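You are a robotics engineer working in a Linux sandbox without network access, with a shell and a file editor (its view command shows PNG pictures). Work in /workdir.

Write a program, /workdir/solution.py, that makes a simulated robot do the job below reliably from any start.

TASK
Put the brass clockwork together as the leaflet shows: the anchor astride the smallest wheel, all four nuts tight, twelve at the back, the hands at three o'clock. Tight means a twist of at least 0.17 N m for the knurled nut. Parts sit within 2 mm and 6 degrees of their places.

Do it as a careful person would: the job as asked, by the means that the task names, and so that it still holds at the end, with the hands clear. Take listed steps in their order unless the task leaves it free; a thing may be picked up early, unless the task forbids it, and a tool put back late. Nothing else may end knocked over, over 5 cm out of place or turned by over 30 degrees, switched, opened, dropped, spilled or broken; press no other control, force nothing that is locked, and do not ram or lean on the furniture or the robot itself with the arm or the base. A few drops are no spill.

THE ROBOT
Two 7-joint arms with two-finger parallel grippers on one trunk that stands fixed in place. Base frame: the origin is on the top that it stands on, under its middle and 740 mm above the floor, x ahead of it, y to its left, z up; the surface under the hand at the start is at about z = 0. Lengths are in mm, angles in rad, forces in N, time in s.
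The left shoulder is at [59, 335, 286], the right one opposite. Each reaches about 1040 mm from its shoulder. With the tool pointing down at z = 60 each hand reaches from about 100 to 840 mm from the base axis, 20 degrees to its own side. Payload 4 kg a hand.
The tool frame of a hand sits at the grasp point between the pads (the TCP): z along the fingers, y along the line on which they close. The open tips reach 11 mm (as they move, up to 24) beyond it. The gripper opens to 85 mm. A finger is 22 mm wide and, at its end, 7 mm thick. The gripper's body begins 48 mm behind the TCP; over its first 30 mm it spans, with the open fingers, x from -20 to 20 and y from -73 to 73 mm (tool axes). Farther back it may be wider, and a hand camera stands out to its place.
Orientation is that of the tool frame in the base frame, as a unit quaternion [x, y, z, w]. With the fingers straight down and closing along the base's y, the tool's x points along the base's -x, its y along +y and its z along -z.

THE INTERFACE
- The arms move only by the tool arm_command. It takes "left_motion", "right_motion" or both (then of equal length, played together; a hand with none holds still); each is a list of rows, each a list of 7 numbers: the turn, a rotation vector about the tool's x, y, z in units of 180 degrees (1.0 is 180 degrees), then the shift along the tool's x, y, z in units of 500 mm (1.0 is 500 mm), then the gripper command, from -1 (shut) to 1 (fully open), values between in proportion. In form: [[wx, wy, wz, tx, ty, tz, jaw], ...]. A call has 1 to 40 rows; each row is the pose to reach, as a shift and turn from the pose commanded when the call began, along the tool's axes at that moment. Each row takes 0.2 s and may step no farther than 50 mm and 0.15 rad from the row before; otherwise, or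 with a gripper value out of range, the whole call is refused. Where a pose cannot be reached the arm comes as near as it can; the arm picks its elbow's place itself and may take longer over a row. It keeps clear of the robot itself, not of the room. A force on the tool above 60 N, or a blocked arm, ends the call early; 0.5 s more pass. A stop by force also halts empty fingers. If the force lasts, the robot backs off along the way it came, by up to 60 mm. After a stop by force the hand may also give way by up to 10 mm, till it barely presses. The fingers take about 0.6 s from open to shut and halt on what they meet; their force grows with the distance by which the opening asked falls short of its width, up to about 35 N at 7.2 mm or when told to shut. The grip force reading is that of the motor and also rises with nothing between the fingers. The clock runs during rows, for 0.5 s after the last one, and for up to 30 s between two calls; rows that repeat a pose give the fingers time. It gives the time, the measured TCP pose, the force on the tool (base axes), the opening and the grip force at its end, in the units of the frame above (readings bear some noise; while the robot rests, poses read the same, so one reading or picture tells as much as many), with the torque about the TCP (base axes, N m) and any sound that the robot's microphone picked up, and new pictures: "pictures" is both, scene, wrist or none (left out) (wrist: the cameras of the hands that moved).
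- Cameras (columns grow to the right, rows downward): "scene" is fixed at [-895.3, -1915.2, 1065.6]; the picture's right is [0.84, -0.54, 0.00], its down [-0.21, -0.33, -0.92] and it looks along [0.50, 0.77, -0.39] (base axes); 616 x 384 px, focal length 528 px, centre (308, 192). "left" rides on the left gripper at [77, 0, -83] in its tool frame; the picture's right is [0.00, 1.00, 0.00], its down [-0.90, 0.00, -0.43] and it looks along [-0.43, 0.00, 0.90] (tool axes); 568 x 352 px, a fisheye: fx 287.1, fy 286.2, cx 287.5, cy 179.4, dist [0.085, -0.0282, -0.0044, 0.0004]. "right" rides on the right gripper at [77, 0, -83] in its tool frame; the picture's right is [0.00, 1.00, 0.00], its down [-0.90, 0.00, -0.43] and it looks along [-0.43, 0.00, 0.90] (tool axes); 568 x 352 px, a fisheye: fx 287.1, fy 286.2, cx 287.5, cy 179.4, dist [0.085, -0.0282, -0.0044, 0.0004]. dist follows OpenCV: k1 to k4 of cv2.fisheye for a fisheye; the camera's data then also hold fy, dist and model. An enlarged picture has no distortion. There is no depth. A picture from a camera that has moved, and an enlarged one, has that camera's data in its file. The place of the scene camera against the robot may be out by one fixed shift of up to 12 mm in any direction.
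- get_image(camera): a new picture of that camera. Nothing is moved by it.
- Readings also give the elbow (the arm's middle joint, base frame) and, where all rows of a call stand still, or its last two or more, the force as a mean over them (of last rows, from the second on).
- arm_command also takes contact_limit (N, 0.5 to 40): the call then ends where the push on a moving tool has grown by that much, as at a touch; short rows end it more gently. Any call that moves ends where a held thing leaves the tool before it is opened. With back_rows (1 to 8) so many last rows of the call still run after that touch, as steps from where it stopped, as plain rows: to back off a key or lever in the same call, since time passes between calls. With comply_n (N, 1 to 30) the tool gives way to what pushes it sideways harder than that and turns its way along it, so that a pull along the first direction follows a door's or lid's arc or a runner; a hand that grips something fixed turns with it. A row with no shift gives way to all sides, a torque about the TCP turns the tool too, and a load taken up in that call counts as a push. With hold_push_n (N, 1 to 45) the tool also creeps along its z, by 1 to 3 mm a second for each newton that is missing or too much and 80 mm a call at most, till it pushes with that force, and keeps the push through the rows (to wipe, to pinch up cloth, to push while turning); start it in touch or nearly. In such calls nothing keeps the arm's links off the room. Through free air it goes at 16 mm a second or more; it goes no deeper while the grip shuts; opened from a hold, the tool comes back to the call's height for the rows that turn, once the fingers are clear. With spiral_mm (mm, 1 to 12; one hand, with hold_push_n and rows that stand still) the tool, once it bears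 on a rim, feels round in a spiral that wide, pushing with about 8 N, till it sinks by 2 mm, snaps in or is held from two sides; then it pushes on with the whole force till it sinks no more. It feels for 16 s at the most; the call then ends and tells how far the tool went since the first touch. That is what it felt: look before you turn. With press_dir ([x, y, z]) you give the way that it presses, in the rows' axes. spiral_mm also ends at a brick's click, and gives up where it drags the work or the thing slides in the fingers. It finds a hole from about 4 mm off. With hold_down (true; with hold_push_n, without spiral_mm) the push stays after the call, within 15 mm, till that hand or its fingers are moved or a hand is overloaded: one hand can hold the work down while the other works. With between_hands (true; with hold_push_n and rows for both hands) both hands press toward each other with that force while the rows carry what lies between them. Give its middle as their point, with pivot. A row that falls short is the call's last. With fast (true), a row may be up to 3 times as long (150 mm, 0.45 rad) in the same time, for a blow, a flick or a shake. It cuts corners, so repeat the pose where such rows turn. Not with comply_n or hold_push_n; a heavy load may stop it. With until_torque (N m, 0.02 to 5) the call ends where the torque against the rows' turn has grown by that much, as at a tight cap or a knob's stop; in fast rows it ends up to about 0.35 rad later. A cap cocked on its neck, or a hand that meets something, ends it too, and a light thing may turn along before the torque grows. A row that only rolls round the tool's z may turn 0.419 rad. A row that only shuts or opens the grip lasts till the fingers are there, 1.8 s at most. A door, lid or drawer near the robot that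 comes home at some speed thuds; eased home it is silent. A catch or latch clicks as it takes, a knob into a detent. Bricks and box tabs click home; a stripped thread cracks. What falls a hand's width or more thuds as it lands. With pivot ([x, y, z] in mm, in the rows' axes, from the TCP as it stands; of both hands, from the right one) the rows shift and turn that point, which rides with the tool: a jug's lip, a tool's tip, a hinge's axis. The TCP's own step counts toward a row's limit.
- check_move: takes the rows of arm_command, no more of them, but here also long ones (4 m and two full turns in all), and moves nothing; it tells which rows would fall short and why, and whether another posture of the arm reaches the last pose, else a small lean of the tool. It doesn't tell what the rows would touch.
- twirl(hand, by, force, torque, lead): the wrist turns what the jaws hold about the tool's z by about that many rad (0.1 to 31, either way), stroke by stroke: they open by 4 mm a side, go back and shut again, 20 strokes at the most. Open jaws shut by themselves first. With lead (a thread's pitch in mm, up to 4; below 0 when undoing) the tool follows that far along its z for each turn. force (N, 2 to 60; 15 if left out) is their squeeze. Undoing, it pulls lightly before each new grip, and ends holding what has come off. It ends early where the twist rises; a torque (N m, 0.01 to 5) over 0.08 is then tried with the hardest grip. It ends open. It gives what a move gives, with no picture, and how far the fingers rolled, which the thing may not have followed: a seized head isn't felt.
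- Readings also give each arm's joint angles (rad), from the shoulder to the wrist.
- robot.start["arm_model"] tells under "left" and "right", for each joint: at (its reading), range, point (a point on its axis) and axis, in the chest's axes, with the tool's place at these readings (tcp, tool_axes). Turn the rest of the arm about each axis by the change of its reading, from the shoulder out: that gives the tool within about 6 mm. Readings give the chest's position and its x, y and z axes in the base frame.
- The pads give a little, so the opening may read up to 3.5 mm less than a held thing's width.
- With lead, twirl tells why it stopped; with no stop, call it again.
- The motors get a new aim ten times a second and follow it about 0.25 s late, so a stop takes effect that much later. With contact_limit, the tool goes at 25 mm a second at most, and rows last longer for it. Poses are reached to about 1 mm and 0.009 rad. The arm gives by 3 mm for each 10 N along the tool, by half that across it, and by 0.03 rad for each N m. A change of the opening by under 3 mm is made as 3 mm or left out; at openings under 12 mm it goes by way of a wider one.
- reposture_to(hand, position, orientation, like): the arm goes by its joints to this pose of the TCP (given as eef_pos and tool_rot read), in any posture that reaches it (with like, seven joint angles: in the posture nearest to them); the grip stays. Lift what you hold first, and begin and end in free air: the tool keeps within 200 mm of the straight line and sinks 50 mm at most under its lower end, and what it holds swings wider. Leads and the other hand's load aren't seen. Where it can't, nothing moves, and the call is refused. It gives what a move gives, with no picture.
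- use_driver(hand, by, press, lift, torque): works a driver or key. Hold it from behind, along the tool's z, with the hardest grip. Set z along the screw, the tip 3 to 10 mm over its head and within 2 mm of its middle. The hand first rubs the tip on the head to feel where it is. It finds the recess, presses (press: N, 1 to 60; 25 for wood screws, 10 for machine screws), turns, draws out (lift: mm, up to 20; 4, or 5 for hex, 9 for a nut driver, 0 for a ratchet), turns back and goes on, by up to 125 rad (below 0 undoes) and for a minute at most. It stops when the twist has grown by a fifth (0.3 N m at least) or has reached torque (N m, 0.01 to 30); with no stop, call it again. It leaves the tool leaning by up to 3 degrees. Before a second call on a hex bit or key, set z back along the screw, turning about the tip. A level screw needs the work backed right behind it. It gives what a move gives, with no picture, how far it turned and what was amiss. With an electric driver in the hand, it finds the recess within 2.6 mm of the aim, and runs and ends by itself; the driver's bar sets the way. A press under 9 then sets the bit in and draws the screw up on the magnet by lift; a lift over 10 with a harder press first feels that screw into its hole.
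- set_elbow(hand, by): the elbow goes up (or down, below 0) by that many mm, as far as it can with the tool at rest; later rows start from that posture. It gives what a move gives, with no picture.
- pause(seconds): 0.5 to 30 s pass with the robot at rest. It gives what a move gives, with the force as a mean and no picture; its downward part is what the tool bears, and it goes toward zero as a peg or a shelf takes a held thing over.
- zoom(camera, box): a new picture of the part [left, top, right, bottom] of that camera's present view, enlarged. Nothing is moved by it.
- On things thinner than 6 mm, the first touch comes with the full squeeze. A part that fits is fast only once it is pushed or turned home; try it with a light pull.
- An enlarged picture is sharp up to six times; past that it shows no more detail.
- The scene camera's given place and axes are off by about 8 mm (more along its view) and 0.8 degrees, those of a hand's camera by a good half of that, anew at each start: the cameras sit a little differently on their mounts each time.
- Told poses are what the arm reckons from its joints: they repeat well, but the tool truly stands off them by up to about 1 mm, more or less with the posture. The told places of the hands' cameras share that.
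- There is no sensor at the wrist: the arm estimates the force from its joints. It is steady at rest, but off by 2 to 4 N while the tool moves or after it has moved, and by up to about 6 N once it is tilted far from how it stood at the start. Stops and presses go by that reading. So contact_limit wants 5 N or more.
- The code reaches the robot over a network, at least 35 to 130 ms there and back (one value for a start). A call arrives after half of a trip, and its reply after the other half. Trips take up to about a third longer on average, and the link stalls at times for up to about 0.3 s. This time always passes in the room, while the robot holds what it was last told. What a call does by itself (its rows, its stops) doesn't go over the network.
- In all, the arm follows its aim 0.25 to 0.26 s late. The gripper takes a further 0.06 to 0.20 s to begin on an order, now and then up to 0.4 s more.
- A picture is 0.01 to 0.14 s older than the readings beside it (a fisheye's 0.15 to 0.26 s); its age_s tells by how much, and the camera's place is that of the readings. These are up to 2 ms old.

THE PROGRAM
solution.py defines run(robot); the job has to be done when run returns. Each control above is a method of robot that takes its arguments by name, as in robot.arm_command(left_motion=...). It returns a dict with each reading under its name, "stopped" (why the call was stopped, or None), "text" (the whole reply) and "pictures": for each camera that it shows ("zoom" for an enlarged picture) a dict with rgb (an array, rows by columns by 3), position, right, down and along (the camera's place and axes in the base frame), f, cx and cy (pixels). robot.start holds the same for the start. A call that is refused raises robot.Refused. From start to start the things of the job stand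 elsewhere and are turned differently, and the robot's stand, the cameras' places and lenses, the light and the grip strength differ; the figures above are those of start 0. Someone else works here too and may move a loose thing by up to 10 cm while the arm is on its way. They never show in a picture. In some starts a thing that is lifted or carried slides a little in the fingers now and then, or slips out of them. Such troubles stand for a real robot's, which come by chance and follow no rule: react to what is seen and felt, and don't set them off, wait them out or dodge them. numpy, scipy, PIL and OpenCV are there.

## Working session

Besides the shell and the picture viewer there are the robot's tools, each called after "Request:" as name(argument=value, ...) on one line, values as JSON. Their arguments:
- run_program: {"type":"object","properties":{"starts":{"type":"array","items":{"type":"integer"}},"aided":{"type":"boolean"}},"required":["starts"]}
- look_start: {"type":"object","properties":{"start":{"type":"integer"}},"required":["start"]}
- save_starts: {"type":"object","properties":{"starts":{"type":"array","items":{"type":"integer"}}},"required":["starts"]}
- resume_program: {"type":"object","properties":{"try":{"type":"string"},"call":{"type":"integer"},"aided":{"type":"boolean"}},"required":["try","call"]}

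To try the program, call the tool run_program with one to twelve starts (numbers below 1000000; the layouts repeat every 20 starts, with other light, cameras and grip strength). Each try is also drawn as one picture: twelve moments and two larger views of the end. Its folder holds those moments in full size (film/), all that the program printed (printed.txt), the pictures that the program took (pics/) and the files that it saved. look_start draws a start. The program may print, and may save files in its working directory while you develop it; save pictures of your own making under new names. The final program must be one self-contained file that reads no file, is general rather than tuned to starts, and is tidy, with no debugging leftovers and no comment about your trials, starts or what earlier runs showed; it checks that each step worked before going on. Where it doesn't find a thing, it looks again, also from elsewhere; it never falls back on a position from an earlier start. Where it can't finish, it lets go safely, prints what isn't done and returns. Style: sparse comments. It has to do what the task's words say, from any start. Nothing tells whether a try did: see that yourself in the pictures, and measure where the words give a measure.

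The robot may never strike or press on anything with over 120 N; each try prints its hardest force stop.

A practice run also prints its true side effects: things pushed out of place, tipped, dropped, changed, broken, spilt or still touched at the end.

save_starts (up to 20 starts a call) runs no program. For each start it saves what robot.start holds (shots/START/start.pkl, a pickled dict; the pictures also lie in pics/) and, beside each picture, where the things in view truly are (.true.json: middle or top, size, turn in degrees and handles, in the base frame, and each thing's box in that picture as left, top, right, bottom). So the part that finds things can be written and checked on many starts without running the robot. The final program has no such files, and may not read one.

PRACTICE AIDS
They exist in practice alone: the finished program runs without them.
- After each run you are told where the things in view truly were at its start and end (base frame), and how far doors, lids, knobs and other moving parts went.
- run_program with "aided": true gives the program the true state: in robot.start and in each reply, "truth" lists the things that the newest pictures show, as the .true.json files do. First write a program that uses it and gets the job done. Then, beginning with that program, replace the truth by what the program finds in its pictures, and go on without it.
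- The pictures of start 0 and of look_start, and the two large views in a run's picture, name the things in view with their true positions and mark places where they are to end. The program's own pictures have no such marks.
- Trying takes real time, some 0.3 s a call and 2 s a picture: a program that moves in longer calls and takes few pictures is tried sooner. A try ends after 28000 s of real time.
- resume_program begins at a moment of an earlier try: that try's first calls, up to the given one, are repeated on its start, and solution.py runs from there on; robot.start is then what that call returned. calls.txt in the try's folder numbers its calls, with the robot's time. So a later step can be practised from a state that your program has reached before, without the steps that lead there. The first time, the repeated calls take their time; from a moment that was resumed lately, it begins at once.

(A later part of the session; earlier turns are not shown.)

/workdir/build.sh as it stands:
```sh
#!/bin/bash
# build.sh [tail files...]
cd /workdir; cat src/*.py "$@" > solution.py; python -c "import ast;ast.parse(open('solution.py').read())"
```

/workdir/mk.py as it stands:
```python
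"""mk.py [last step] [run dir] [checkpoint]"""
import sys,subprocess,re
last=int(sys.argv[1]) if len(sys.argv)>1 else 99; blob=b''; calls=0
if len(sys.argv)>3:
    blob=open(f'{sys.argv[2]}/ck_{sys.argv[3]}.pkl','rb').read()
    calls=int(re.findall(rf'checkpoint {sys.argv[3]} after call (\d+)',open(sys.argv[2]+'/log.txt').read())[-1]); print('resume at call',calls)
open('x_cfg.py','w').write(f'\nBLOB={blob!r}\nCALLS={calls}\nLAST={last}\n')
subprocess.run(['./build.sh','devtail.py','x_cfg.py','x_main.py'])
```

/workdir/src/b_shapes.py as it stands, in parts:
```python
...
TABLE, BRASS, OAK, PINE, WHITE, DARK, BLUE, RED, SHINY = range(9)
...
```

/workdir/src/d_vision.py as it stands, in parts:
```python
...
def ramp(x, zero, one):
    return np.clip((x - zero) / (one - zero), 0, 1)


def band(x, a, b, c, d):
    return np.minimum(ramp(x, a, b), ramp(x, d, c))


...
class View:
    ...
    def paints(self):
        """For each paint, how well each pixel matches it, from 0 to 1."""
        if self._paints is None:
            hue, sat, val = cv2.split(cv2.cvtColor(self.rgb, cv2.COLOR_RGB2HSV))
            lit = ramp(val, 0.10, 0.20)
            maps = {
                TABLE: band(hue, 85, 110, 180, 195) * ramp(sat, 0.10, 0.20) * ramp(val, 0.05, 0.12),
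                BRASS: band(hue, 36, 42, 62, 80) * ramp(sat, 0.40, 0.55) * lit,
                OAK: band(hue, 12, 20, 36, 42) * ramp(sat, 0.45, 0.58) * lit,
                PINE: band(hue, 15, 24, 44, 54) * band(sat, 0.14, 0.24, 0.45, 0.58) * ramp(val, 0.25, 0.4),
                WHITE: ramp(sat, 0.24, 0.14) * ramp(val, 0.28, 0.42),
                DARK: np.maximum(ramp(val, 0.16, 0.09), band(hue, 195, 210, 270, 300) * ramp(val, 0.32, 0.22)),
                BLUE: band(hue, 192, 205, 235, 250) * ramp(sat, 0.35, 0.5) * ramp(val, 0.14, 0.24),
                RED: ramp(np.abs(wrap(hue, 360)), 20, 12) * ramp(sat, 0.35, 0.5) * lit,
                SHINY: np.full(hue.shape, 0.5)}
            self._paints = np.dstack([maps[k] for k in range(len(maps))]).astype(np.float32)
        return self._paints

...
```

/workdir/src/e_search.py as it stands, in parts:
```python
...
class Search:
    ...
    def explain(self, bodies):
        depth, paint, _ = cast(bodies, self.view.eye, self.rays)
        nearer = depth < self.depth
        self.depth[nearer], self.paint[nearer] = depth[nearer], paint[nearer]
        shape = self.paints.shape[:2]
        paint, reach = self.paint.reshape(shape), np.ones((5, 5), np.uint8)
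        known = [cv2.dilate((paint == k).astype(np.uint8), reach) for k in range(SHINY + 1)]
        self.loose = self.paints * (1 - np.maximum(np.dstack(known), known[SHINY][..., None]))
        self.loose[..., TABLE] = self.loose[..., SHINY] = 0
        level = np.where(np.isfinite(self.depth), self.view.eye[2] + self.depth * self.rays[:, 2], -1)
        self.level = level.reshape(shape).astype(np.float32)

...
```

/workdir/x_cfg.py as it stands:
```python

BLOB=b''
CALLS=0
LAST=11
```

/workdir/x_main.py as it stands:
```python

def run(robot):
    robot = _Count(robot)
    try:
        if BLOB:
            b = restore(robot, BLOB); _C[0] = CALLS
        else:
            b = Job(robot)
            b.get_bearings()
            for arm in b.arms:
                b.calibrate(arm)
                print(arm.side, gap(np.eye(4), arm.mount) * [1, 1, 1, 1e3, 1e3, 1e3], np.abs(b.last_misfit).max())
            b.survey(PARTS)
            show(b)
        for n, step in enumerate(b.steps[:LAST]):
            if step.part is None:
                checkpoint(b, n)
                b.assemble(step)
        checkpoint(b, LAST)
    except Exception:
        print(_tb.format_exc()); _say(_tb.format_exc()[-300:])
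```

```bash
cd /workdir && cat src/f_arm.py src/g_bench.py
```

```text
# ---------------------------------------------------------------- an arm and its camera

FLIP = np.diag([1.0, -1.0, -1.0])
TABLE_GREEN = np.array([100, 138, 110]) / 255


class Setback(Exception):
    """A step did not work; the job goes back to looking."""


def pointing_down(yaw, lean=(0, 0, 0)):
    return pose(turn=lean)[:3, :3] @ yawed(yaw)[:3, :3] @ FLIP


def told_camera(picture):
    u, _, vt = np.linalg.svd(np.c_[picture['right'], picture['down'], picture['along']])
    return pose(picture['position'], u @ vt)


def straight(A, B, shift=40.0, turn=0.13):
    step = gap(A, B)
    count = int(max(1, np.ceil(norm(step[:3]) / shift), np.ceil(norm(step[3:]) / turn)))
    return [nudged(A, step * (k + 1) / count) for k in range(count)]


def paced(poses, shift=42.0, turn=0.135):
    """Rows along a line of poses that start and end slowly."""
    steps = [gap(A, B) for A, B in zip(poses, poses[1:])]
    marks = np.cumsum([0] + [max(norm(s[:3]) / shift, norm(s[3:]) / turn, 1e-6) for s in steps])
    speeds = [0.4, 0.4]
    while sum(speeds) < marks[-1]:
        speeds.insert(len(speeds) // 2, 0.75 if len(speeds) < 4 else 1.0)
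    rows = []
    for mark in np.cumsum(speeds) / sum(speeds) * marks[-1]:
        k = min(np.searchsorted(marks, mark), len(steps)) - 1
        rows.append(nudged(poses[k], steps[k] * (mark - marks[k]) / (marks[k + 1] - marks[k])))
    return rows


class Arm:
    def __init__(self, robot, readings, side):
        self.robot, self.readings, self.side = robot, readings, side
        self.sign = 1 if side == 'left' else -1
        self.base = np.r_[robot.start['arm_model'][side]['point'][0][:2], 0]
        self.shoulder = self.base + SHOULDER_HEIGHT * UP
        self.lens = robot.start['pictures'][side]
        self.camera_in_tool = inv(self.tool) @ told_camera(self.lens)
        self.mount, self.gains = np.eye(4), np.ones(3)
        self.width, self.load, self.load_in_tool = 85.0, None, None

    def reading(self, name):
        return self.readings[f'{self.side}_{name}']

    @property
    def tool(self):
        return pose(self.reading('eef_pos'), Rotation.from_quat(self.reading('tool_rot')).as_matrix())

    @property
    def opening(self):
        return self.reading('grip_width')

    # Shape and reach

    def joints(self, T):
        """Elbow and wrist for a tool pose, with the elbow up."""
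        wrist = T[:3, 3] - HAND * T[:3, 2]
        span = norm(wrist - self.shoulder)
        line = (wrist - self.shoulder) / span
        along = min(UPPER_ARM, (span ** 2 + UPPER_ARM ** 2 - FOREARM ** 2) / (2 * span))
        return self.shoulder + along * line + np.sqrt(UPPER_ARM ** 2 - along ** 2) * unit(UP - line[2] * line), wrist

    def strain(self, T):
        """How awkward a tool pose is; infinite where the arm cannot take it."""
        elbow, wrist = self.joints(T)
        span, forearm = norm(wrist - self.shoulder), unit(wrist - elbow)
        hinge = np.cross(forearm, T[:3, 2])
        roll = np.arctan2(-hinge @ T[:3, 0], -hinge @ T[:3, 1])
        bent_down = hinge @ unit(np.cross(UP, wrist - self.shoulder))
        if not (252 < span < 722 and bent_down > 0.03 and forearm @ T[:3, 2] > -0.37 and abs(roll) < 2.6):
            return np.inf
        across = ramp(-self.sign * T[1, 3], 0, 330)
        return (roll / 2) ** 4 + 0.2 * abs(roll) + ramp(span, 660, 722) + ramp(bent_down, 0.3, 0.03) + across

    def hand(self, T=None, width=None):
        T = self.tool if T is None else T
        if width is None:
            width = self.load.kind.hold[0] if self.load else self.width
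        bodies = [(gripper(round(width)), T)]
        return bodies + [(self.load.kind.shape, T @ self.load_in_tool)] if self.load else bodies

    def limbs(self, T=None):
        elbow, wrist = self.joints(self.tool if T is None else T)
        if T is None:
            elbow = np.array(self.reading('elbow'), float)
        return [link(self.shoulder, elbow), link(elbow, wrist)]

    @property
    def column(self):
        return link(self.base, self.shoulder)

    def polar(self, T):
        """Azimuth, radius, height, roll and lean of a tool pose about this arm's base."""
        out = T[:3, 3] - self.base
        azimuth, lean = heading(out), swing(-UP, T[:3, 2])
        roll = wrap(heading(pose(turn=-lean)[:3, :3] @ T[:3, 0]) - azimuth)
        return np.r_[azimuth, norm(out[:2]), out[2], roll, carry(yawed(-azimuth), lean)[:2]]

    def from_polar(self, c):
        return yawed(c[0], self.base) @ pose((c[1], 0, c[2]), pointing_down(c[3], (c[4], c[5], 0)))

    def routes(self, goal):
        """Ways from here to the goal, the low and direct ones first."""
        a, b = self.polar(self.tool), self.polar(goal)
        roll = -self.sign * self.reading('joint angles')[6]
        a[3] = roll + wrap(a[3] - roll)
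        for rise, detour in itertools.product((0, 35, 75, 130, 200, 280), range(3)):
            up, over = a.copy(), b.copy()
            up[2] = over[2] = max(a[2], b[2]) + rise
            bends = [[], [np.r_[over[0], up[1:3], (up[3:] + over[3:]) / 2]],
                     [np.r_[up[0], over[1:3], (up[3:] + over[3:]) / 2]]][detour]
            stops = [a, up, *bends, over, b] if rise or detour else [a, b]
            line = [self.tool]
            for p, q in zip(stops, stops[1:]):
                count = int(np.ceil(np.abs((q - p) * (600, 1, 1, 150, 300, 300)).max() / 25))
                line += [self.from_polar(p + (q - p) * (k + 1) / count) for k in range(count)]
            yield line + [goal]

    # Moving

    def call(self, name, **arguments):
        try:
            reply = getattr(self.robot, name)(**arguments)
        except self.robot.Refused as refusal:
            raise Setback(f'{name} was refused: {refusal}')
        self.readings.update(reply)
        if self.load:
            self.load.T = self.tool @ self.load_in_tool
        return reply

    def rows(self, poses):
        back, jaw = inv(self.tool), float(np.clip(self.width / 42.5 - 1, -1, 1))
        return [[*map(float, np.r_[rotvec(back @ T) / PI, (back @ T)[:3, 3] / 500]), jaw] for T in poses]

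    def send(self, poses, **options):
        """Runs through the poses; gives the reason if something stopped the arm."""
        while poses:
            count = 40 if options else 20
            batch, poses = poses[:count], poses[count:]
            reply = self.call('arm_command', **{self.side + '_motion': self.rows(batch)}, pictures='none', **options)
            if self.load and self.opening < 0.4 * self.load.kind.hold[0]:
                raise Setback(f'the {self.load.kind.name} left the fingers')
            if reply['stopped']:
                return reply['stopped']
            miss = gap(self.tool, batch[-1])
            if 'hold_push_n' not in options and (norm(miss[:3]) > 6 or norm(miss[3:]) > 0.04):
                return 'the arm fell short'
        return None

    def follow(self, line):
        rows = paced(line)
        stop = self.send(rows + [rows[-1]] * 2)
        if stop:
            raise Setback(stop)

    def move(self, goal):
        self.follow([self.tool, goal])

    def settle(self, goal, within=0.15):
        """Takes out what is left between the measured pose and the goal."""
        for _ in range(3):
            miss = gap(self.tool, goal)
            if norm(miss[:3]) < within and norm(miss[3:]) < 0.002:
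                break
            self.move(goal)

    def set_fingers(self, width):
        self.width = width
        self.call('arm_command', **{self.side + '_motion': self.rows([self.tool] * 4)}, pictures='none')

    # Looking

    def zoom(self, box):
        picture = self.robot.zoom(camera=self.side, box=[float(x) for x in box])['pictures']['zoom']
        return View(picture, told_camera(picture) @ self.mount, self.gains, self.hand()[:1])

    def look(self, point, radius):
        """An enlarged view of what lies within the radius of a point."""
        p = carry(inv(self.tool @ self.camera_in_tool @ self.mount), point)
        lens, size = self.lens, np.array(self.lens['rgb'].shape[1::-1])
        uv = cv2.fisheye.distortPoints((p[:2] / p[2]).reshape(1, 1, 2), np.diag([lens['f'], lens['fy'], 1.0]),
                                       np.array(lens['dist'], float)).ravel() + (lens['cx'], lens['cy'])
        uv = np.clip(uv, 12, size - 12)
        half = np.minimum(max(47, lens['f'] * np.arctan(radius / norm(p))), np.minimum(uv, size - uv))
        return self.zoom([*(uv - half), *(uv + half)])

    def look_wide(self):
        return self.zoom([0, 0, *self.lens['rgb'].shape[1::-1]])

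    def balance_colours(self, view):
        green = view.paints[..., TABLE] > 0.9
        self.gains = self.gains * TABLE_GREEN / np.median(view.rgb[green & view.downward], axis=0)

    def gaze(self, point, R, distance, slant=0.2, aside=0.0):
        """The tool pose from which the camera sees a point at this distance, slant rad off the tool's axis."""
        sight = unit(np.array([-np.tan(slant), np.tan(aside), 1]))
        return pose(point - R @ (CAMERA_AT + distance * sight), R)


# ---------------------------------------------------------------- knowing the bench and getting about on it

class Bench:
    """Both arms and what they have seen so far."""

    def __init__(self, robot):
        readings = dict(robot.start)
        self.arms = [Arm(robot, readings, side) for side in ('left', 'right')]
        self.things, self.outline, self.wall = [], None, []
        self.random, self.shake = np.random.default_rng(0), 0.0

    def other(self, arm):
        return self.arms[arm is self.arms[0]]

    def all_of(self, kind):
        return [thing for thing in self.things if thing.kind is kind]

    def one(self, kind):
        return next(iter(self.all_of(kind)), None)

    def missing(self, kinds=(BLOCK, TRAY, REST, *PARTS)):
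        return [kind for kind in kinds for _ in range(kind.count - len(self.all_of(kind)))]

    def bodies(self, *without):
        return [thing.body for thing in self.things if thing not in without]

    def fixed(self):
        return [(POLE, np.eye(4))] + [arm.column for arm in self.arms] + self.wall

    def backdrop(self, arm, *without):
        """All that may show in this arm's pictures."""
        other = self.other(arm)
        return self.bodies(*without) + self.fixed() + other.limbs() + other.hand()[:1] + arm.limbs()

    def on_table(self, point):
        """Distance from the table's edge, below zero beyond it."""
        return cv2.pointPolygonTest(self.outline, (float(point[0]), float(point[1])), True)

    def ground(self, point):
        """Height of what a thing lying here would rest on."""
        for kind, level in ((TRAY, 8), (BLOCK, DECK), (REST, 6)):
            for thing in self.all_of(kind):
                if (np.abs(carry(inv(thing.T), point)[:2]) < kind.shape.high[:2]).all():
                    if kind is not REST or self.one(PLATE) is None:
                        return level
        return 0

    # Moving

    def room(self, arm, T, width=None, without=()):
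        """Clearance of the hand at a pose, less a reserve towards the tall things."""
        hand = arm.hand(T, width)
        return min(clearance(hand, self.bodies(arm.load, *without)), clearance(hand, self.fixed(), 40) - 10)

    def passable(self, arm, line):
        floor = min(70, lowest(arm.hand(line[0])), lowest(arm.hand(line[-1]))) - 3
        needed = min(10, self.room(arm, line[0]) - 1, self.room(arm, line[-1]) - 1)
        return (all(lowest(arm.hand(T)) > floor and self.room(arm, T) > needed for T in line[1:])
                and self.elbow_room(arm, line) > 12)

    def travel(self, arm, goal, yielding=True):
        """Takes the hand to a pose through free air; the other arm makes way if it has to."""
        for line in arm.routes(goal):
            reached = [np.isfinite(arm.strain(T)) for T in line]
            if not all(reached[np.argmax(reached):]):
                continue
            if yielding and self.elbow_room(arm, line) < 60 and self.park(self.other(arm), line):
                yielding = False
            if self.passable(arm, line):
                return arm.follow(line)
        raise Setback(f'no free way for the {arm.side} arm')

    def elbow_room(self, arm, line, T=None):
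        """Clearance of an arm along a line of poses from the other one, as it stands or at T."""
        other = self.other(arm)
        rival = other.limbs(T) + other.hand(T)
        return min(clearance(arm.hand(P) + arm.limbs(P), rival, 120) for P in line[::-2])

    def park(self, arm, line=()):
        """Lifts the arm away to its own side, clear of a line of the other hand's poses."""
        other, offers = self.other(arm), []
        line = [other.tool, *line]
        for azimuth, radius in ((0.7, 340), (0.1, 300), (1.4, 340), (-0.5, 300), (2.1, 340), (2.7, 300)):
            T = arm.from_polar([arm.sign * azimuth, radius, 300, 0, 0, 0])
            if self.room(arm, T) > 20 and clearance(arm.limbs(T), self.wall) > 10:
                offers.append((self.elbow_room(other, line, T) - 3 * len(offers), T))
                if offers[-1][0] > 100:
                    break
        room, T = max(offers, key=lambda offer: offer[0], default=(0, None))
        if room > self.elbow_room(other, line):
            self.travel(arm, T, False)
            return True
        return False

    def viewpoints(self, arm, point, distance, slant=0.2):
        """Free poses from which the camera sees a point, the handiest first."""
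        azimuth, now, offers = heading(point - arm.base), arm.polar(arm.tool), []
        for roll, out, side in itertools.product(np.arange(-2.4, 2.5, 0.4), (0, -0.25, 0.25, -0.5, -0.75), (0, -0.25, 0.25)):
            T = arm.gaze(point, pointing_down(azimuth + roll, carry(yawed(azimuth), (side, out, 0))), distance, slant)
            cost = arm.strain(T) + 3 * np.hypot(out, side) + 0.2 * abs(roll - now[3])
            offers.append((cost + self.shake * self.random.random(), T))
        offers.sort(key=lambda offer: offer[0])
        return (T for cost, T in offers if np.isfinite(cost) and self.room(arm, T) > 15)

    def visit(self, point, distance, arms=None):
        """Brings a camera over the point and gives its arm."""
        for arm in arms or sorted(self.arms, key=lambda arm: abs(norm((point - arm.base)[:2]) - 420)):
            for T in itertools.islice(self.viewpoints(arm, point, distance), 3):
                try:
                    self.travel(arm, T)
                    return arm
                except Setback as setback:
                    print(f'viewpoint given up: {setback}')
        raise Setback('no viewpoint is free')

    # Looking

    def discover(self, arm, view, kinds=(BLOCK, TRAY, REST, *PARTS)):
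        """Forgets the loose parts that are gone from this view and adds the missing things that it shows."""
        for thing in list(self.things):
            if thing.kind in PARTS and not thing.seated and thing is not arm.load:
                if view.presence(*thing.body, self.backdrop(arm, thing)) < 0.2:
                    self.things.remove(thing)
        if not self.missing(kinds):
            return
        search = Search(view, self.backdrop(arm), self.ground, self.on_table)
        for group in ((BLOCK,), (TRAY, PLATE, DIAL), (REST,), PARTS):
            self.things += search.find(self.missing([kind for kind in group if kind in kinds]))

    def widen_outline(self, view):
        """Grows the table's outline by the largest green patch of a view."""
        green = ((view.paints[..., TABLE] > 0.8) & view.downward).astype(np.uint8)
        green = cv2.morphologyEx(cv2.morphologyEx(green, cv2.MORPH_OPEN, np.ones((3, 3))), cv2.MORPH_CLOSE, np.ones((5, 5)))
        patches = cv2.findContours(green, cv2.RETR_EXTERNAL, cv2.CHAIN_APPROX_NONE)[0]
        points = [view.onto(patch[:, 0].astype(float), 0)[:, :2] for patch in patches if cv2.contourArea(patch) > 2500]
        if self.outline is not None:
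            points.append(self.outline[:, 0])
        if points:
            self.outline = cv2.convexHull(np.vstack(points).astype(np.float32))

    def get_bearings(self):
        """Finds the table, the leaflet and the block from high up."""
        for arm in self.arms:
            arm.balance_colours(arm.look_wide())
        for step in range(8):
            views = [(arm, arm.look_wide()) for arm in self.arms]
            for arm, view in views:
                self.widen_outline(view)
            foot = None if self.wall else find_leaflet([view for _, view in views], self.on_table)
            if foot is not None:
                self.wall = [(LEAFLET, foot @ LEAFLET_LEAN), (WALL, foot)]
            for arm, view in views:
                self.discover(arm, view, [BLOCK])
            if self.wall and self.one(BLOCK):
                return
            for arm in self.arms:
                azimuth = arm.sign * (-0.35, -0.1)[step % 2]
                self.travel(arm, arm.from_polar([azimuth, 300 + 40 * step, 380, arm.sign * (step % 4 - 1.5), 0, 0]))
        if not self.one(BLOCK):
            raise Setback('the block is nowhere in sight')

    def calibrate(self, arm):
        """Finds how the camera sits on the hand from views of the block on several sides."""
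        block = self.one(BLOCK)
        offers, taken, sightings = list(self.viewpoints(arm, block.middle, 290))[:90], [], []
        for _ in range(6):
            taken.append(max(offers, key=lambda T: min((norm(gap(T, P)[3:] * (2, 2, 1)) for P in taken), default=0)))
        taken.sort(key=lambda T: -arm.polar(T)[3] * arm.polar(arm.tool)[3])
        for T, distance in zip(taken, itertools.cycle((310, 215))):
            nearer = arm.gaze(block.middle, T[:3, :3], distance)
            try:
                self.travel(arm, nearer if np.isfinite(arm.strain(nearer)) and self.room(arm, nearer) > 15 else T)
            except Setback:
                continue
            view = arm.look(block.middle, 135)
            found = self.fit_block([view], arm, [6, 6, 6, 0.02, 0.02, 0.03], (20, 14, 8, 5, 3, 2, 2))
            if found.share > 0.55:
                sightings.append((view.camera, found))
        if len(sightings) < 3:
            raise Setback(f'the {arm.side} camera did not see the block well enough')
        level = yawed(heading(sightings[0][1].T[:3, 0]), block.T[:3, 3] * (1, 1, 0))
        noise = np.diag(np.square([0.3, 0.3, 0.3, 0.0015, 0.0015, 0.0015]))

        def misfit(x):
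            mount, errors = pose(x[:3], x[3:6]), [x / (4, 4, 4, 0.015, 0.015, 0.015, 30, 30, 0.4, 0.001, 0.001, 0.1)]
            for camera, found in sightings:
                weight = np.linalg.cholesky(inv(inv(found.info + 1e-6 * np.eye(6)) + noise)).T
                errors.append(weight @ gap(nudged(level, x[6:]), camera @ mount @ inv(camera) @ found.T))
            return np.concatenate(errors)

        x = least_squares(misfit, np.zeros(12), loss='soft_l1', f_scale=2, x_scale=[1, 1, 1, 0.003, 0.003, 0.003] * 2).x
        arm.mount, block.T = arm.mount @ pose(x[:3], x[3:6]), nudged(level, x[6:])
        self.last_misfit = misfit(x)

    def fit_block(self, views, arm, spread, reaches):
        """Fits the block; while it is bare, also which way round it stands."""
        block = self.one(BLOCK)
        others = self.backdrop(arm, block)
        found = fit(views, BLOCK.shape, block.T, spread, others, reaches)
        pins = Shape(sum(map(pin, PINS), []))
        turns = [found.T @ yawed(k * PI / 2) for k in range(4)]
        shares = [fit(views, pins, T, [1, 1, 1, 1e-3, 1e-3, 1e-3], others, (4, 2)).share for T in turns]
        if np.argmax(shares):
            found = fit(views, BLOCK.shape, turns[np.argmax(shares)], spread, others, reaches[2:])
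        if found.share > 0.55:
            block.T = found.T
        return found

    def survey(self, kinds, shift=0.0):
        """Looks over the table patch by patch until nothing of these kinds is missing."""
        spots = [np.array([x + shift, y + shift, 0]) for x in (130, 430, 760) for y in (-560, -200, 160, 480)]
        spots = [spot for spot in spots if self.on_table(spot) > -60]
        spots.sort(key=lambda spot: (norm(spot - self.one(BLOCK).middle) > 420, spot[1] < 0, spot[0]))
        for spot in spots:
            if not self.missing(kinds):
                return
            try:
                arm = self.visit(spot, 430)
            except Setback:
                continue
            view = arm.look(spot, 265)
            self.widen_outline(view)
            self.discover(arm, view)
```

```bash
cd /workdir && cat src/h_job.py; cat tt.py; ls runs
```

```text
# ---------------------------------------------------------------- the job

ROUND = np.arange(24) * PI / 12
SQUARE = np.arange(4) * PI / 2


class Step:
    """A part and its seat on its host.

    turns: the yaws at which it may sit.
    guide: what it slides onto; entry: how far above the seat the fit begins.
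    """

    def __init__(self, kind, host, seat, turns, guide, entry):
        self.kind, self.host, self.seat, self.turns = kind, host, np.array(seat, float), turns
        self.guide, self.entry = Shape(guide), entry
        self.clear = self.guide.high[2] - seat[2]
        self.part = None


def leaflet_steps():
    post = [prism for prism in PLATE.shape.prisms if prism[8] > 3]
    astride = heading(np.subtract(PINS[3], PINS[4]))
    top = DECK + 51
    return [*(Step(kind, BLOCK, (*at, DECK), ROUND, pin(at), PIN_TOP - DECK) for kind, at in zip(WHEELS, PINS)),
            Step(ANCHOR, BLOCK, (*PINS[4], DECK), [astride], pin(PINS[4]), PIN_TOP - DECK),
            *(Step(PILLAR, BLOCK, (*at, DECK), ROUND, stud(at), STUD_TOP - DECK) for at in STUDS),
            Step(PLATE, BLOCK, (0, 0, top), SQUARE, sum(map(stud, STUDS), []), STUD_TOP - top),
            *(Step(NUT, BLOCK, (*at, top + 2.5), ROUND, stud(at), STUD_TOP - top - 2.5) for at in STUDS),
            Step(DIAL, PLATE, (0, 0, 2.5), [0], post, 12.9),
            Step(HOUR, PLATE, (0, 0, 15.4), [-PI / 2], post, 10.9),
            Step(MINUTE, PLATE, (0, 0, 26.3), [0], post, 10.4)]


def grips(kind, leans):
    """Tool poses in a part's frame, leaning about the line on which the fingers close."""
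    width, low, _ = kind.hold
    for lean, roll in itertools.product(leans, SQUARE if kind.square else ROUND):
        R = yawed(roll)[:3, :3] @ pose(turn=(0, lean, 0))[:3, :3] @ FLIP
        side = -1 if lean < 0 else 1
        corner = side * max(-7, 11 - 14 * abs(lean)) * flat(roll) + (low - min(1.5, 4 * abs(lean))) * UP
        yield lean, pose(corner - R @ (11 * side, 0, fingertip(width)), R)


class Job(Bench):
    def __init__(self, robot):
        super().__init__(robot)
        self.steps = leaflet_steps()

    def seats(self, step):
        return [self.one(step.host).T @ yawed(turn, step.seat) for turn in step.turns]

    # Planning

    def effort(self, arm, T, kind, without=(), rise=(0, 18, 45)):
        """How awkward it is to stand at T round a part of this kind, coming from above; infinite if it cannot be."""
        cost = max(arm.strain(shifted(T, z * UP)) for z in (0, rise[-1]))
        if not np.isfinite(cost):
            return np.inf
        shape = gripper(round(kind.hold[0] + 10))
        hands = [(shape, shifted(T, z * UP)) for z in rise]
        near = clearance(hands, self.bodies(*without), 10)
        tall = clearance(hands, self.fixed(), 35)
        if near < 1.5 or tall < 10 or lowest(hands[:1]) < 0.8:
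            return np.inf
        return cost + 2 * ramp(near, 10, 1.5) + 2 * ramp(tall, 35, 10)

    def cheapest(self, offers, price, count=1):
        """The cheapest of (bound, ...) offers by a price that is never below the bound."""
        offers = sorted(((offer[0], offer[0] + self.shake * self.random.random(), offer[1:])
                         for offer in offers if np.isfinite(offer[0])), key=lambda offer: offer[1])
        best, choice = np.inf, None
        for bound, shaken, offer in offers:
            if shaken >= best:
                break
            cost = price(*offer) + shaken - bound
            if cost < best:
                best, choice = cost, offer
        return best, choice

    def best_stand(self, arm, thing, grip, goals, hurry=0.0):
        """The cost and the goal of the handiest way to put a gripped thing down."""
        def turning(goal):
            return hurry * norm(gap(arm.tool, goal @ grip)[3:])

        cost, choice = self.cheapest(((arm.strain(goal @ grip) + turning(goal), goal) for goal in goals),
                                     lambda goal: self.effort(arm, goal @ grip, thing.kind, [thing]) + turning(goal))
        return cost, choice and choice[0]

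    def taking(self, arm, thing, grip):
        T = thing.T @ grip
        if clearance([(gripper(round(thing.kind.hold[0] + 10)), T)], [thing.body], 1) < 0.3:
            return np.inf
        return self.effort(arm, T, thing.kind, [thing])

    def plan_direct(self, thing, step, arms):
        """An arm and an upright grip that take a part all the way to its seat."""
        seats, memo = self.seats(step), {}

        def price(arm, grip):
            key = (arm, None if len(seats) > 1 else grip.tobytes())
            if key not in memo:
                memo[key] = self.best_stand(arm, thing, grip, seats)[0]
            return memo[key] + self.taking(arm, thing, grip) if np.isfinite(memo[key]) else np.inf

        return self.cheapest(((arm.strain(thing.T @ grip), arm, grip) for arm in arms
                              for _, grip in grips(thing.kind, [0])), price)

    def free_spots(self, thing, step):
        """Bare places on the table within easy reach of an arm that can do the step, the nearest first."""
        grip = next(grips(thing.kind, [0]))[1]
        around = [self.one(step.host).T @ yawed(turn, step.seat) for turn in ROUND]
        able = [arm for arm in self.arms if np.isfinite(self.best_stand(arm, thing, grip, around)[0])]
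        radius = norm(thing.kind.shape.skin[:, :2], axis=1).max()
        spots = np.dstack([*np.mgrid[100:800:25, -700:700:25], np.full((28, 56), 5)]).reshape(-1, 3).astype(float)
        room = np.min([shape.distance(carry(inv(T), spots + z * UP)) for z in (0, 30)
                       for shape, T in self.bodies(thing) + self.fixed()], axis=0) - radius
        reach = np.array([norm((spots - arm.base)[:, :2], axis=1) for arm in able]).reshape(-1, len(spots))
        good = (room > 25) & ((reach > 290) & (reach < 660)).any(0)
        cost = norm(spots - thing.middle, axis=1) + 0.5 * norm(spots - around[0][:3, 3], axis=1) - 4 * np.minimum(room, 70)
        return [spot * (1, 1, 0) for spot in spots[good][np.argsort(cost[good])] if self.on_table(spot) > radius + 60]

    def plan_relay(self, thing, step, arms):
        """An arm and a grip that stand a part upright on a handier spot."""
        spots = self.free_spots(thing, step)

        def price(arm, lean, grip):
            cost = self.taking(arm, thing, grip) + 2 * abs(lean)
            return cost + self.best_spot(arm, thing, grip, spots)[0] if np.isfinite(cost) else cost

        leans = np.r_[0, np.outer(np.arange(0.15, 1.1, 0.15), (1, -1)).ravel()]
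        cost, choice = self.cheapest(((arm.strain(thing.T @ grip) + 2 * abs(lean), arm, lean, grip) for arm in arms
                                      for lean, grip in grips(thing.kind, leans)), price)
        return cost, choice and choice[::2]

    def best_spot(self, arm, thing, grip, spots):
        def handy(spot):
            return any(arm.strain(yawed(turn, spot) @ grip) < 0.9 for turn in ROUND[::2])

        for spot in itertools.islice(filter(handy, spots[:150]), 3):
            cost, goal = self.best_stand(arm, thing, grip, [yawed(turn, spot) for turn in ROUND])
            if goal is not None:
                return cost, goal
        return np.inf, None

    def plan(self, thing, step, arms):
        """The arm, its grip, and whether that is the last one."""
        cost, choice = self.plan_direct(thing, step, arms)
        if choice:
            return *choice, True
        cost, choice = self.plan_relay(thing, step, arms)
        if choice:
            return *choice, False
        raise Setback(f'no grip on the {thing.kind.name}')

    # Looking at parts

    def examine(self, arm, thing, views, spread=(4, 4, 4, 0.08, 0.08, 0.1), reach=3.0):
        """Refines a part's pose, searching its edges within reach mm; tells whether it is there."""
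        pixels = reach * views[-1].f / norm(views[-1].eye - thing.middle)
        others = self.backdrop(arm, thing)
        found = fit(views, *thing.body, spread, others, np.r_[np.geomspace(max(3, pixels), 2.5, 5), 2.5])
        print(f'{thing.kind.name}: share {found.share:.2f} moved', gap(thing.T, found.T) * (1, 1, 1, 1e3, 1e3, 1e3))
        if found.share < 0.45:
            return False
        thing.T = found.T
        if thing.kind is DIAL:
            self.find_twelve(thing, views, others)
        return True

    def find_twelve(self, dial, views, others):
        """Turns the dial's frame so that its y points to the red mark."""
        patch = np.dstack([*np.mgrid[-3:4, 49:58], np.full((7, 9), 3)]).reshape(-1, 3)
        red = np.zeros(4)
        for view, k in itertools.product(views, range(4)):
            uv = view.project(carry(dial.T @ yawed(SQUARE[k]), patch))
            red[k] += (view.sample(view.paints[..., RED], uv[None]) * view.shows(uv)).mean()
        if red.max() > max(0.12, 3 * np.sort(red)[2]):
            dial.T, dial.oriented = dial.T @ yawed(SQUARE[red.argmax()]), True

    def look_at(self, arm, thing):
        return arm.look(thing.middle, 1.15 * thing.kind.shape.radius + 8)

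    def stand_off(self, arm, T, offsets):
        """Goes to the first free one of these offsets from T, given along the tool's axes."""
        for offset in offsets:
            P = T @ pose(offset)
            if np.isfinite(arm.strain(P)) and self.room(arm, P) > 5 and lowest(arm.hand(P)) > 20:
                return self.travel(arm, P)
        raise Setback('no room to look')

    def locate(self, kind):
        """A loose part of this kind, looked for until it is found."""
        for shift in (0, 140, -90, 70):
            loose = [thing for thing in self.all_of(kind) if not thing.seated]
            if loose:
                return min(loose, key=lambda thing: norm(thing.middle - self.one(BLOCK).middle) + 300 * self.shake * self.random.random())
            self.survey([kind], shift)
        raise Setback(f'the {kind.name} is nowhere in sight')

    def search_near(self, point, kinds):
        """Looks for missing things round a point, from two sides if need be."""
        for distance in (260, 340):
            if self.missing(kinds):
                arm = self.visit(point + self.random.normal(0, 15, 3) * (1, 1, 0), distance)
                self.discover(arm, arm.look(point, 0.6 * distance))

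    def lose(self, thing, why):
        self.things.remove(thing)
        self.search_near(thing.middle * (1, 1, 0), [thing.kind])
        raise Setback(f'the {thing.kind.name} {why}')

    # Handling

    def fetch(self, step):
        """Ends with a part for this step held upright and gives the arm."""
        for _ in range(4):
            thing = self.locate(step.kind)
            arm, grip, last = self.plan(thing, step, self.arms)
            arm.width = step.kind.hold[0] + 30
            self.stand_off(arm, thing.T @ grip, [(x, y, -z) for z in (90, 140) for x, y in
                                                 ((-55, 35), (-55, -35), (0, 55), (0, -55), (0, 0))])
            self.discover(arm, arm.look(thing.middle, 130))
            if thing not in self.things:
                self.search_near(thing.middle * (1, 1, 0), [thing.kind])
                raise Setback(f'the {thing.kind.name} has been moved')
            views = [self.look_at(arm, thing)]
            if not self.examine(arm, thing, views, reach=5):
                self.lose(thing, 'is not where it was')
            for _ in range(2):
                arm, grip, last = self.plan(thing, step, [arm])
                arm.width = step.kind.hold[0] + 10
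                self.stand_off(arm, thing.T @ grip, [(0, 0, -z) for z in (32, 45, 60, 80)])
                views.append(self.look_at(arm, thing))
                if not self.examine(arm, thing, views) or views[-1].presence(*thing.body, self.backdrop(arm, thing)) < 0.3:
                    self.lose(thing, 'is not where it was')
                arm, grip, last = self.plan_nearby(arm, thing, step, grip, last)
                if grip is not None:
                    break
            else:
                raise Setback(f'the {thing.kind.name} gives no steady grip')
            self.take(arm, thing, grip)
            if last:
                return arm
            self.set_aside(arm, step)
        raise Setback(f'the {step.kind.name} does not come to hand')

    def plan_nearby(self, arm, thing, step, grip, last):
        """Keeps a planned grip if it is still good after a closer look."""
        T = thing.T @ grip
        good = norm(gap(arm.tool, T)[3:]) < 0.2 and np.isfinite(self.taking(arm, thing, grip))
        if good and last:
            good = thing.oriented and np.isfinite(self.best_stand(arm, thing, grip, self.seats(step))[0])
        return arm, grip if good else None, last

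    def take(self, arm, thing, grip):
        T, width = thing.T @ grip, thing.kind.hold[0]
        before = T @ pose((0, 0, -max(20, thing.kind.hold[2] - thing.kind.hold[1] + 5)))
        arm.move(before)
        arm.settle(before, 0.3)
        stop = arm.send(straight(before, T, 4) + [T] * 2, contact_limit=8)
        if stop:
            raise Setback(f'the fingers met something: {stop}')
        arm.settle(T, 0.4)
        arm.set_fingers(0)
        print('gripped', arm.opening, arm.reading('finger_force'), arm.reading('wrist_force'), gap(arm.tool, T))
        if not width - 4 < arm.opening < width + 2:
            arm.set_fingers(width + 10)
            arm.move(before)
            self.lose(thing, 'was missed')
        arm.load, arm.load_in_tool = thing, inv(arm.tool) @ thing.T
        arm.move(shifted(arm.tool, 28 * UP))
        arm.move(shifted(arm.tool, max(5, 80 - lowest(arm.hand())) * UP))

    def gauge(self, arm):
        """Measures how the part sits in the fingers."""
        thing = arm.load
        views = [self.look_at(arm, thing)]
        if not any(self.examine(arm, thing, views, (2, 2, 2, 0.05, 0.05, 0.05), reach) for reach in (1.5, 5)):
            raise Setback(f'the {thing.kind.name} does not sit in the fingers as it should')
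        arm.load_in_tool = inv(arm.tool) @ thing.T

    def lower(self, arm, goal, marks):
        """Goes down onto a goal by the heights above it; gives the height at which it touched or ended."""
        stop = arm.send([shifted(goal, z * UP) for z in marks], contact_limit=6)
        print('lowered', stop, gap(goal, arm.tool), arm.reading('wrist_force'))
        return arm.tool[2, 3] - goal[2, 3]

    def let_go(self, arm):
        thing, arm.load = arm.load, None
        arm.set_fingers(thing.kind.hold[0] + 9)
        arm.move(shifted(arm.tool, (thing.kind.hold[2] - thing.kind.hold[1] + 22) * UP))
        return thing

    def set_aside(self, arm, step):
        """Stands the held part upright on a free spot."""
        thing = arm.load
        goal = self.best_spot(arm, thing, inv(arm.load_in_tool), self.free_spots(thing, step))[1]
        if goal is None:
            raise Setback(f'no spot for the {thing.kind.name}')
        self.travel(arm, shifted(goal @ inv(arm.load_in_tool), 70 * UP))
        self.gauge(arm)
        T = goal @ inv(arm.load_in_tool)
        arm.move(shifted(T, 8 * UP))
        self.lower(arm, T, np.arange(7, -4, -0.8))
        self.let_go(arm)

    def sight_seat(self, arm, step):
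        """Measures the host and then the guide itself; gives the shift of the guide on the host."""
        host = self.one(step.host)
        others = self.backdrop(arm, host)
        top = carry(host.T, step.seat + step.clear * UP)
        view = arm.look(top, 110 if step.kind is PLATE else 60)
        found = fit([view], *host.body, (3, 3, 0.4, 0.001, 0.001, 0.02), others, (14, 8, 5, 3, 2, 2))
        print(f'{host.kind.name}: share {found.share:.2f} moved', gap(host.T, found.T) * (1, 1, 1, 1e3, 1e3, 1e3))
        if found.share < 0.45:
            raise Setback(f'the {host.kind.name} is not where it was')
        host.T = found.T
        if step.kind is not PLATE:
            view = arm.look(top - 10 * UP, 25)
        found = fit([view], step.guide, host.T, (0.4, 0.4, 0.2, 1e-4, 1e-4, 0.002), others + [host.body], (5, 3, 2))
        print(f'guide: share {found.share:.2f} moved', gap(host.T, found.T) * (1, 1, 1, 1e3, 1e3, 1e3))
        return found.T @ inv(host.T) if found.share > 0.5 else np.eye(4)

    def insert(self, arm, step):
        thing = arm.load
        for attempt in range(4):
            seat = self.best_stand(arm, thing, inv(arm.load_in_tool), self.seats(step), 0.15 + attempt)[1]
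            if seat is None:
                raise Setback(f'no stand for seating the {thing.kind.name}')
            on_host = inv(self.one(step.host).T) @ seat
            back = 0 if thing.kind is PLATE else norm(thing.kind.shape.skin[:, :2], axis=1).max() + 12
            rise = max(step.clear, STUD_TOP + 4 - seat[2, 3]) + 10
            self.stand_off(arm, seat @ inv(arm.load_in_tool), [(-back, 0, -rise), (0, back, -rise), (0, -back, -rise),
                                                               (0, 0, -rise - 30)])
            self.gauge(arm)
            seat = self.sight_seat(arm, step) @ self.one(step.host).T @ on_host
            T = seat @ inv(arm.load_in_tool)
            arm.follow([arm.tool, shifted(T, rise * UP), shifted(T, (step.clear + 3) * UP)])
            arm.settle(shifted(T, (step.clear + 3) * UP))
            marks = np.r_[np.arange(step.clear + 2, step.entry + 2, -4), np.arange(step.entry + 2, step.entry - 4, -1),
                          np.arange(step.entry - 4, 3, -4), np.arange(3, -3, -0.8)]
            height = self.lower(arm, T, marks)
            if thing.kind is NUT or height < 1.2:
                return
            arm.move(shifted(arm.tool, (rise - height) * UP))
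        raise Setback(f'the {thing.kind.name} does not go home')

    def tighten(self, arm):
        for _ in range(4):
            reply = arm.call('twirl', hand=arm.side, by=31, force=15, torque=0.28, lead=1.0)
            print(reply['text'], {k: v for k, v in reply.items() if not k.startswith(('left', 'right', 'text', 'chest'))})
            if reply['stopped']:
                break

    def confirm(self, arm, thing, step):
        seat = min(self.seats(step), key=lambda seat: norm(gap(seat, thing.T)[3:]))
        thing.T = seat
        there = self.examine(arm, thing, [self.look_at(arm, thing)], (0.7, 0.7, 1.5, 0.01, 0.01, 0.1), 2)
        miss = gap(seat, thing.T)
        print('confirm', there, miss)
        thing.seated, step.part = True, thing
        if thing.kind is PLATE:
            thing.T = thing.T @ yawed(-round(heading((inv(self.one(BLOCK).T) @ thing.T)[:3, 0]) / SQUARE[1]) * SQUARE[1])

    def assemble(self, step):
        arm = self.fetch(step)
        self.insert(arm, step)
        if step.kind is NUT:
            self.tighten(arm)
        self.confirm(arm, self.let_go(arm), step)
import json,sys,glob
def things(s):
    out={}
    for c in ['scene','left','right']:
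        for t in json.load(open(f'shots/{s}/pics/000_{c}.true.json'))['things']:
            k=(t['name'],tuple(t['centre']))
            out[k]=t
    return list(out.values())
if __name__=='__main__':
  import pickle
  for s in range(20):
    st=pickle.load(open(f'shots/{s}/start.pkl','rb'))
    print('---',s,st['left_eef_pos'],st['right_eef_pos'],st['chest position'])
    for t in things(s):
        print('  ',t['name'],t['centre'],t['size'],t['yaw'],t['tilt'],t['foot_top_z'],{k:v for k,v in t.items() if k not in('name','centre','size','yaw','tilt','foot_top_z','box')} or '')
002_start1
003_start2
004_start2
005_start3
006_start3
007_start3
008_start3
009_start3
010_start22
010_start26
010_start27
011_start22
011_start26
011_start30
```

```bash
cd /workdir && python - <<'E'
import re
s=open('src/d_vision.py').read()
s=s.replace("""            lit = ramp(val, 0.10, 0.20)
""","""            lit = ramp(val, 0.10, 0.20)
            glare = band(hue, 40, 46, 66, 80) * band(sat, 0.12, 0.22, 0.45, 0.58) * ramp(val, 0.4, 0.6)
""")
s=s.replace("BRASS: band(hue, 36, 42, 62, 80) * ramp(sat, 0.40, 0.55) * lit,","BRASS: np.minimum(1, glare + band(hue, 36, 42, 62, 80) * ramp(sat, 0.40, 0.55) * lit),")
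s=s.replace("PINE: band(hue, 15, 24, 44, 54) * band(sat, 0.14, 0.24, 0.45, 0.58) * ramp(val, 0.25, 0.4),","PINE: np.maximum(glare, band(hue, 15, 24, 44, 54) * band(sat, 0.14, 0.24, 0.45, 0.58) * ramp(val, 0.25, 0.4)),")
open('src/d_vision.py','w').write(s)
s=open('src/e_search.py').read()
s=s.replace("""        known = [cv2.dilate((paint == k).astype(np.uint8), reach) for k in range(SHINY + 1)]
        self.loose = self.paints * (1 - np.maximum(np.dstack(known), known[SHINY][..., None]))
""","""        known = np.dstack([cv2.dilate((paint == k).astype(np.uint8), reach) for k in range(SHINY + 1)])
        self.loose = np.maximum(0, self.paints - (self.paints * known).max(2, keepdims=True)) * (1 - known[..., SHINY:])
""")
open('src/e_search.py','w').write(s)
E
python mk.py 5
```

```text
(no output)
```

Request:
run_program(starts=[23])

```text
start 23: the program ran to its end; ended at 258 s after 160 calls; force stops 0; side effects: cw escape is still touched; picture: runs/012_start23/film.png
truly, at the start (base frame, mm): movement block middle [320.0, 0.0, 46.0], turned -90.0 degrees; great wheel middle [347.0, 183.0, 33.0], turned -85.0 degrees; centre wheel middle [512.0, 250.0, 25.0], turned 129.0 degrees; third wheel middle [159.0, 66.0, 25.0], turned 35.0 degrees; escape wheel middle [247.0, 242.0, 33.0], turned -85.0 degrees; anchor middle [187.0, 417.0, 25.0], turned 113.0 degrees; pillar middle [221.0, -157.0, 26.0], turned -142.0 degrees; pillar middle [166.0, -50.0, 26.0], turned 8.0 degrees; pillar middle [459.0, -80.0, 26.0], turned 168.0 degrees; pillar middle [285.0, -284.0, 26.0], turned 44.0 degrees; front plate middle [477.0, -214.0, 27.0], turned -98.0 degrees; clock face middle [503.0, 11.0, 7.0], turned -88.0 degrees; hour hand middle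 [442.0, 155.0, 5.0], turned 102.0 degrees; minute hand middle [490.0, 222.0, 5.0], turned -77.0 degrees; knurled nut middle [349.0, -129.0, 6.0], turned 99.0 degrees; knurled nut middle [287.0, -160.0, 6.0], turned 139.0 degrees
truly, at the end (base frame, mm): movement block middle [320.0, 0.0, 46.0], turned -90.0 degrees; great wheel middle [285.0, 28.0, 53.0], turned -105.0 degrees; centre wheel middle [320.0, 0.0, 53.0], turned 74.0 degrees; third wheel middle [340.0, -33.0, 53.0], turned 33.0 degrees; escape wheel middle [247.0, 241.0, 102.0], turned -85.0 degrees; anchor middle [187.0, 417.0, 25.0], turned 113.0 degrees; pillar middle [221.0, -157.0, 26.0], turned -142.0 degrees; pillar middle [166.0, -50.0, 26.0], turned 8.0 degrees; pillar middle [459.0, -80.0, 26.0], turned 168.0 degrees; pillar middle [285.0, -284.0, 26.0], turned 44.0 degrees; front plate middle [477.0, -214.0, 27.0], turned -98.0 degrees; clock face middle [503.0, 11.0, 7.0], turned -88.0 degrees; hour hand middle [442.0, 155.0, 5.0], turned 102.0 degrees; minute hand middle [490.0, 222.0, 5.0], turned -77.0 degrees; knurled nut middle [349.0, -129.0, 6.0], turned 99.0 degrees; knurled nut middle [287.0, -160.0, 6.0], turned 139.0 degrees
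                      ^^^^^^^^^^^^^^^^^^^^
  File "solution.py", line 1315, in stand_off
    return self.travel(arm, P)
           ~~~~~~~~~~~^^^^^^^^
  File "solution.py", line 972, in travel
    raise Setback(f'no free way for the {arm.side} arm')
<run_path>.Setback: no free way for the right arm
```

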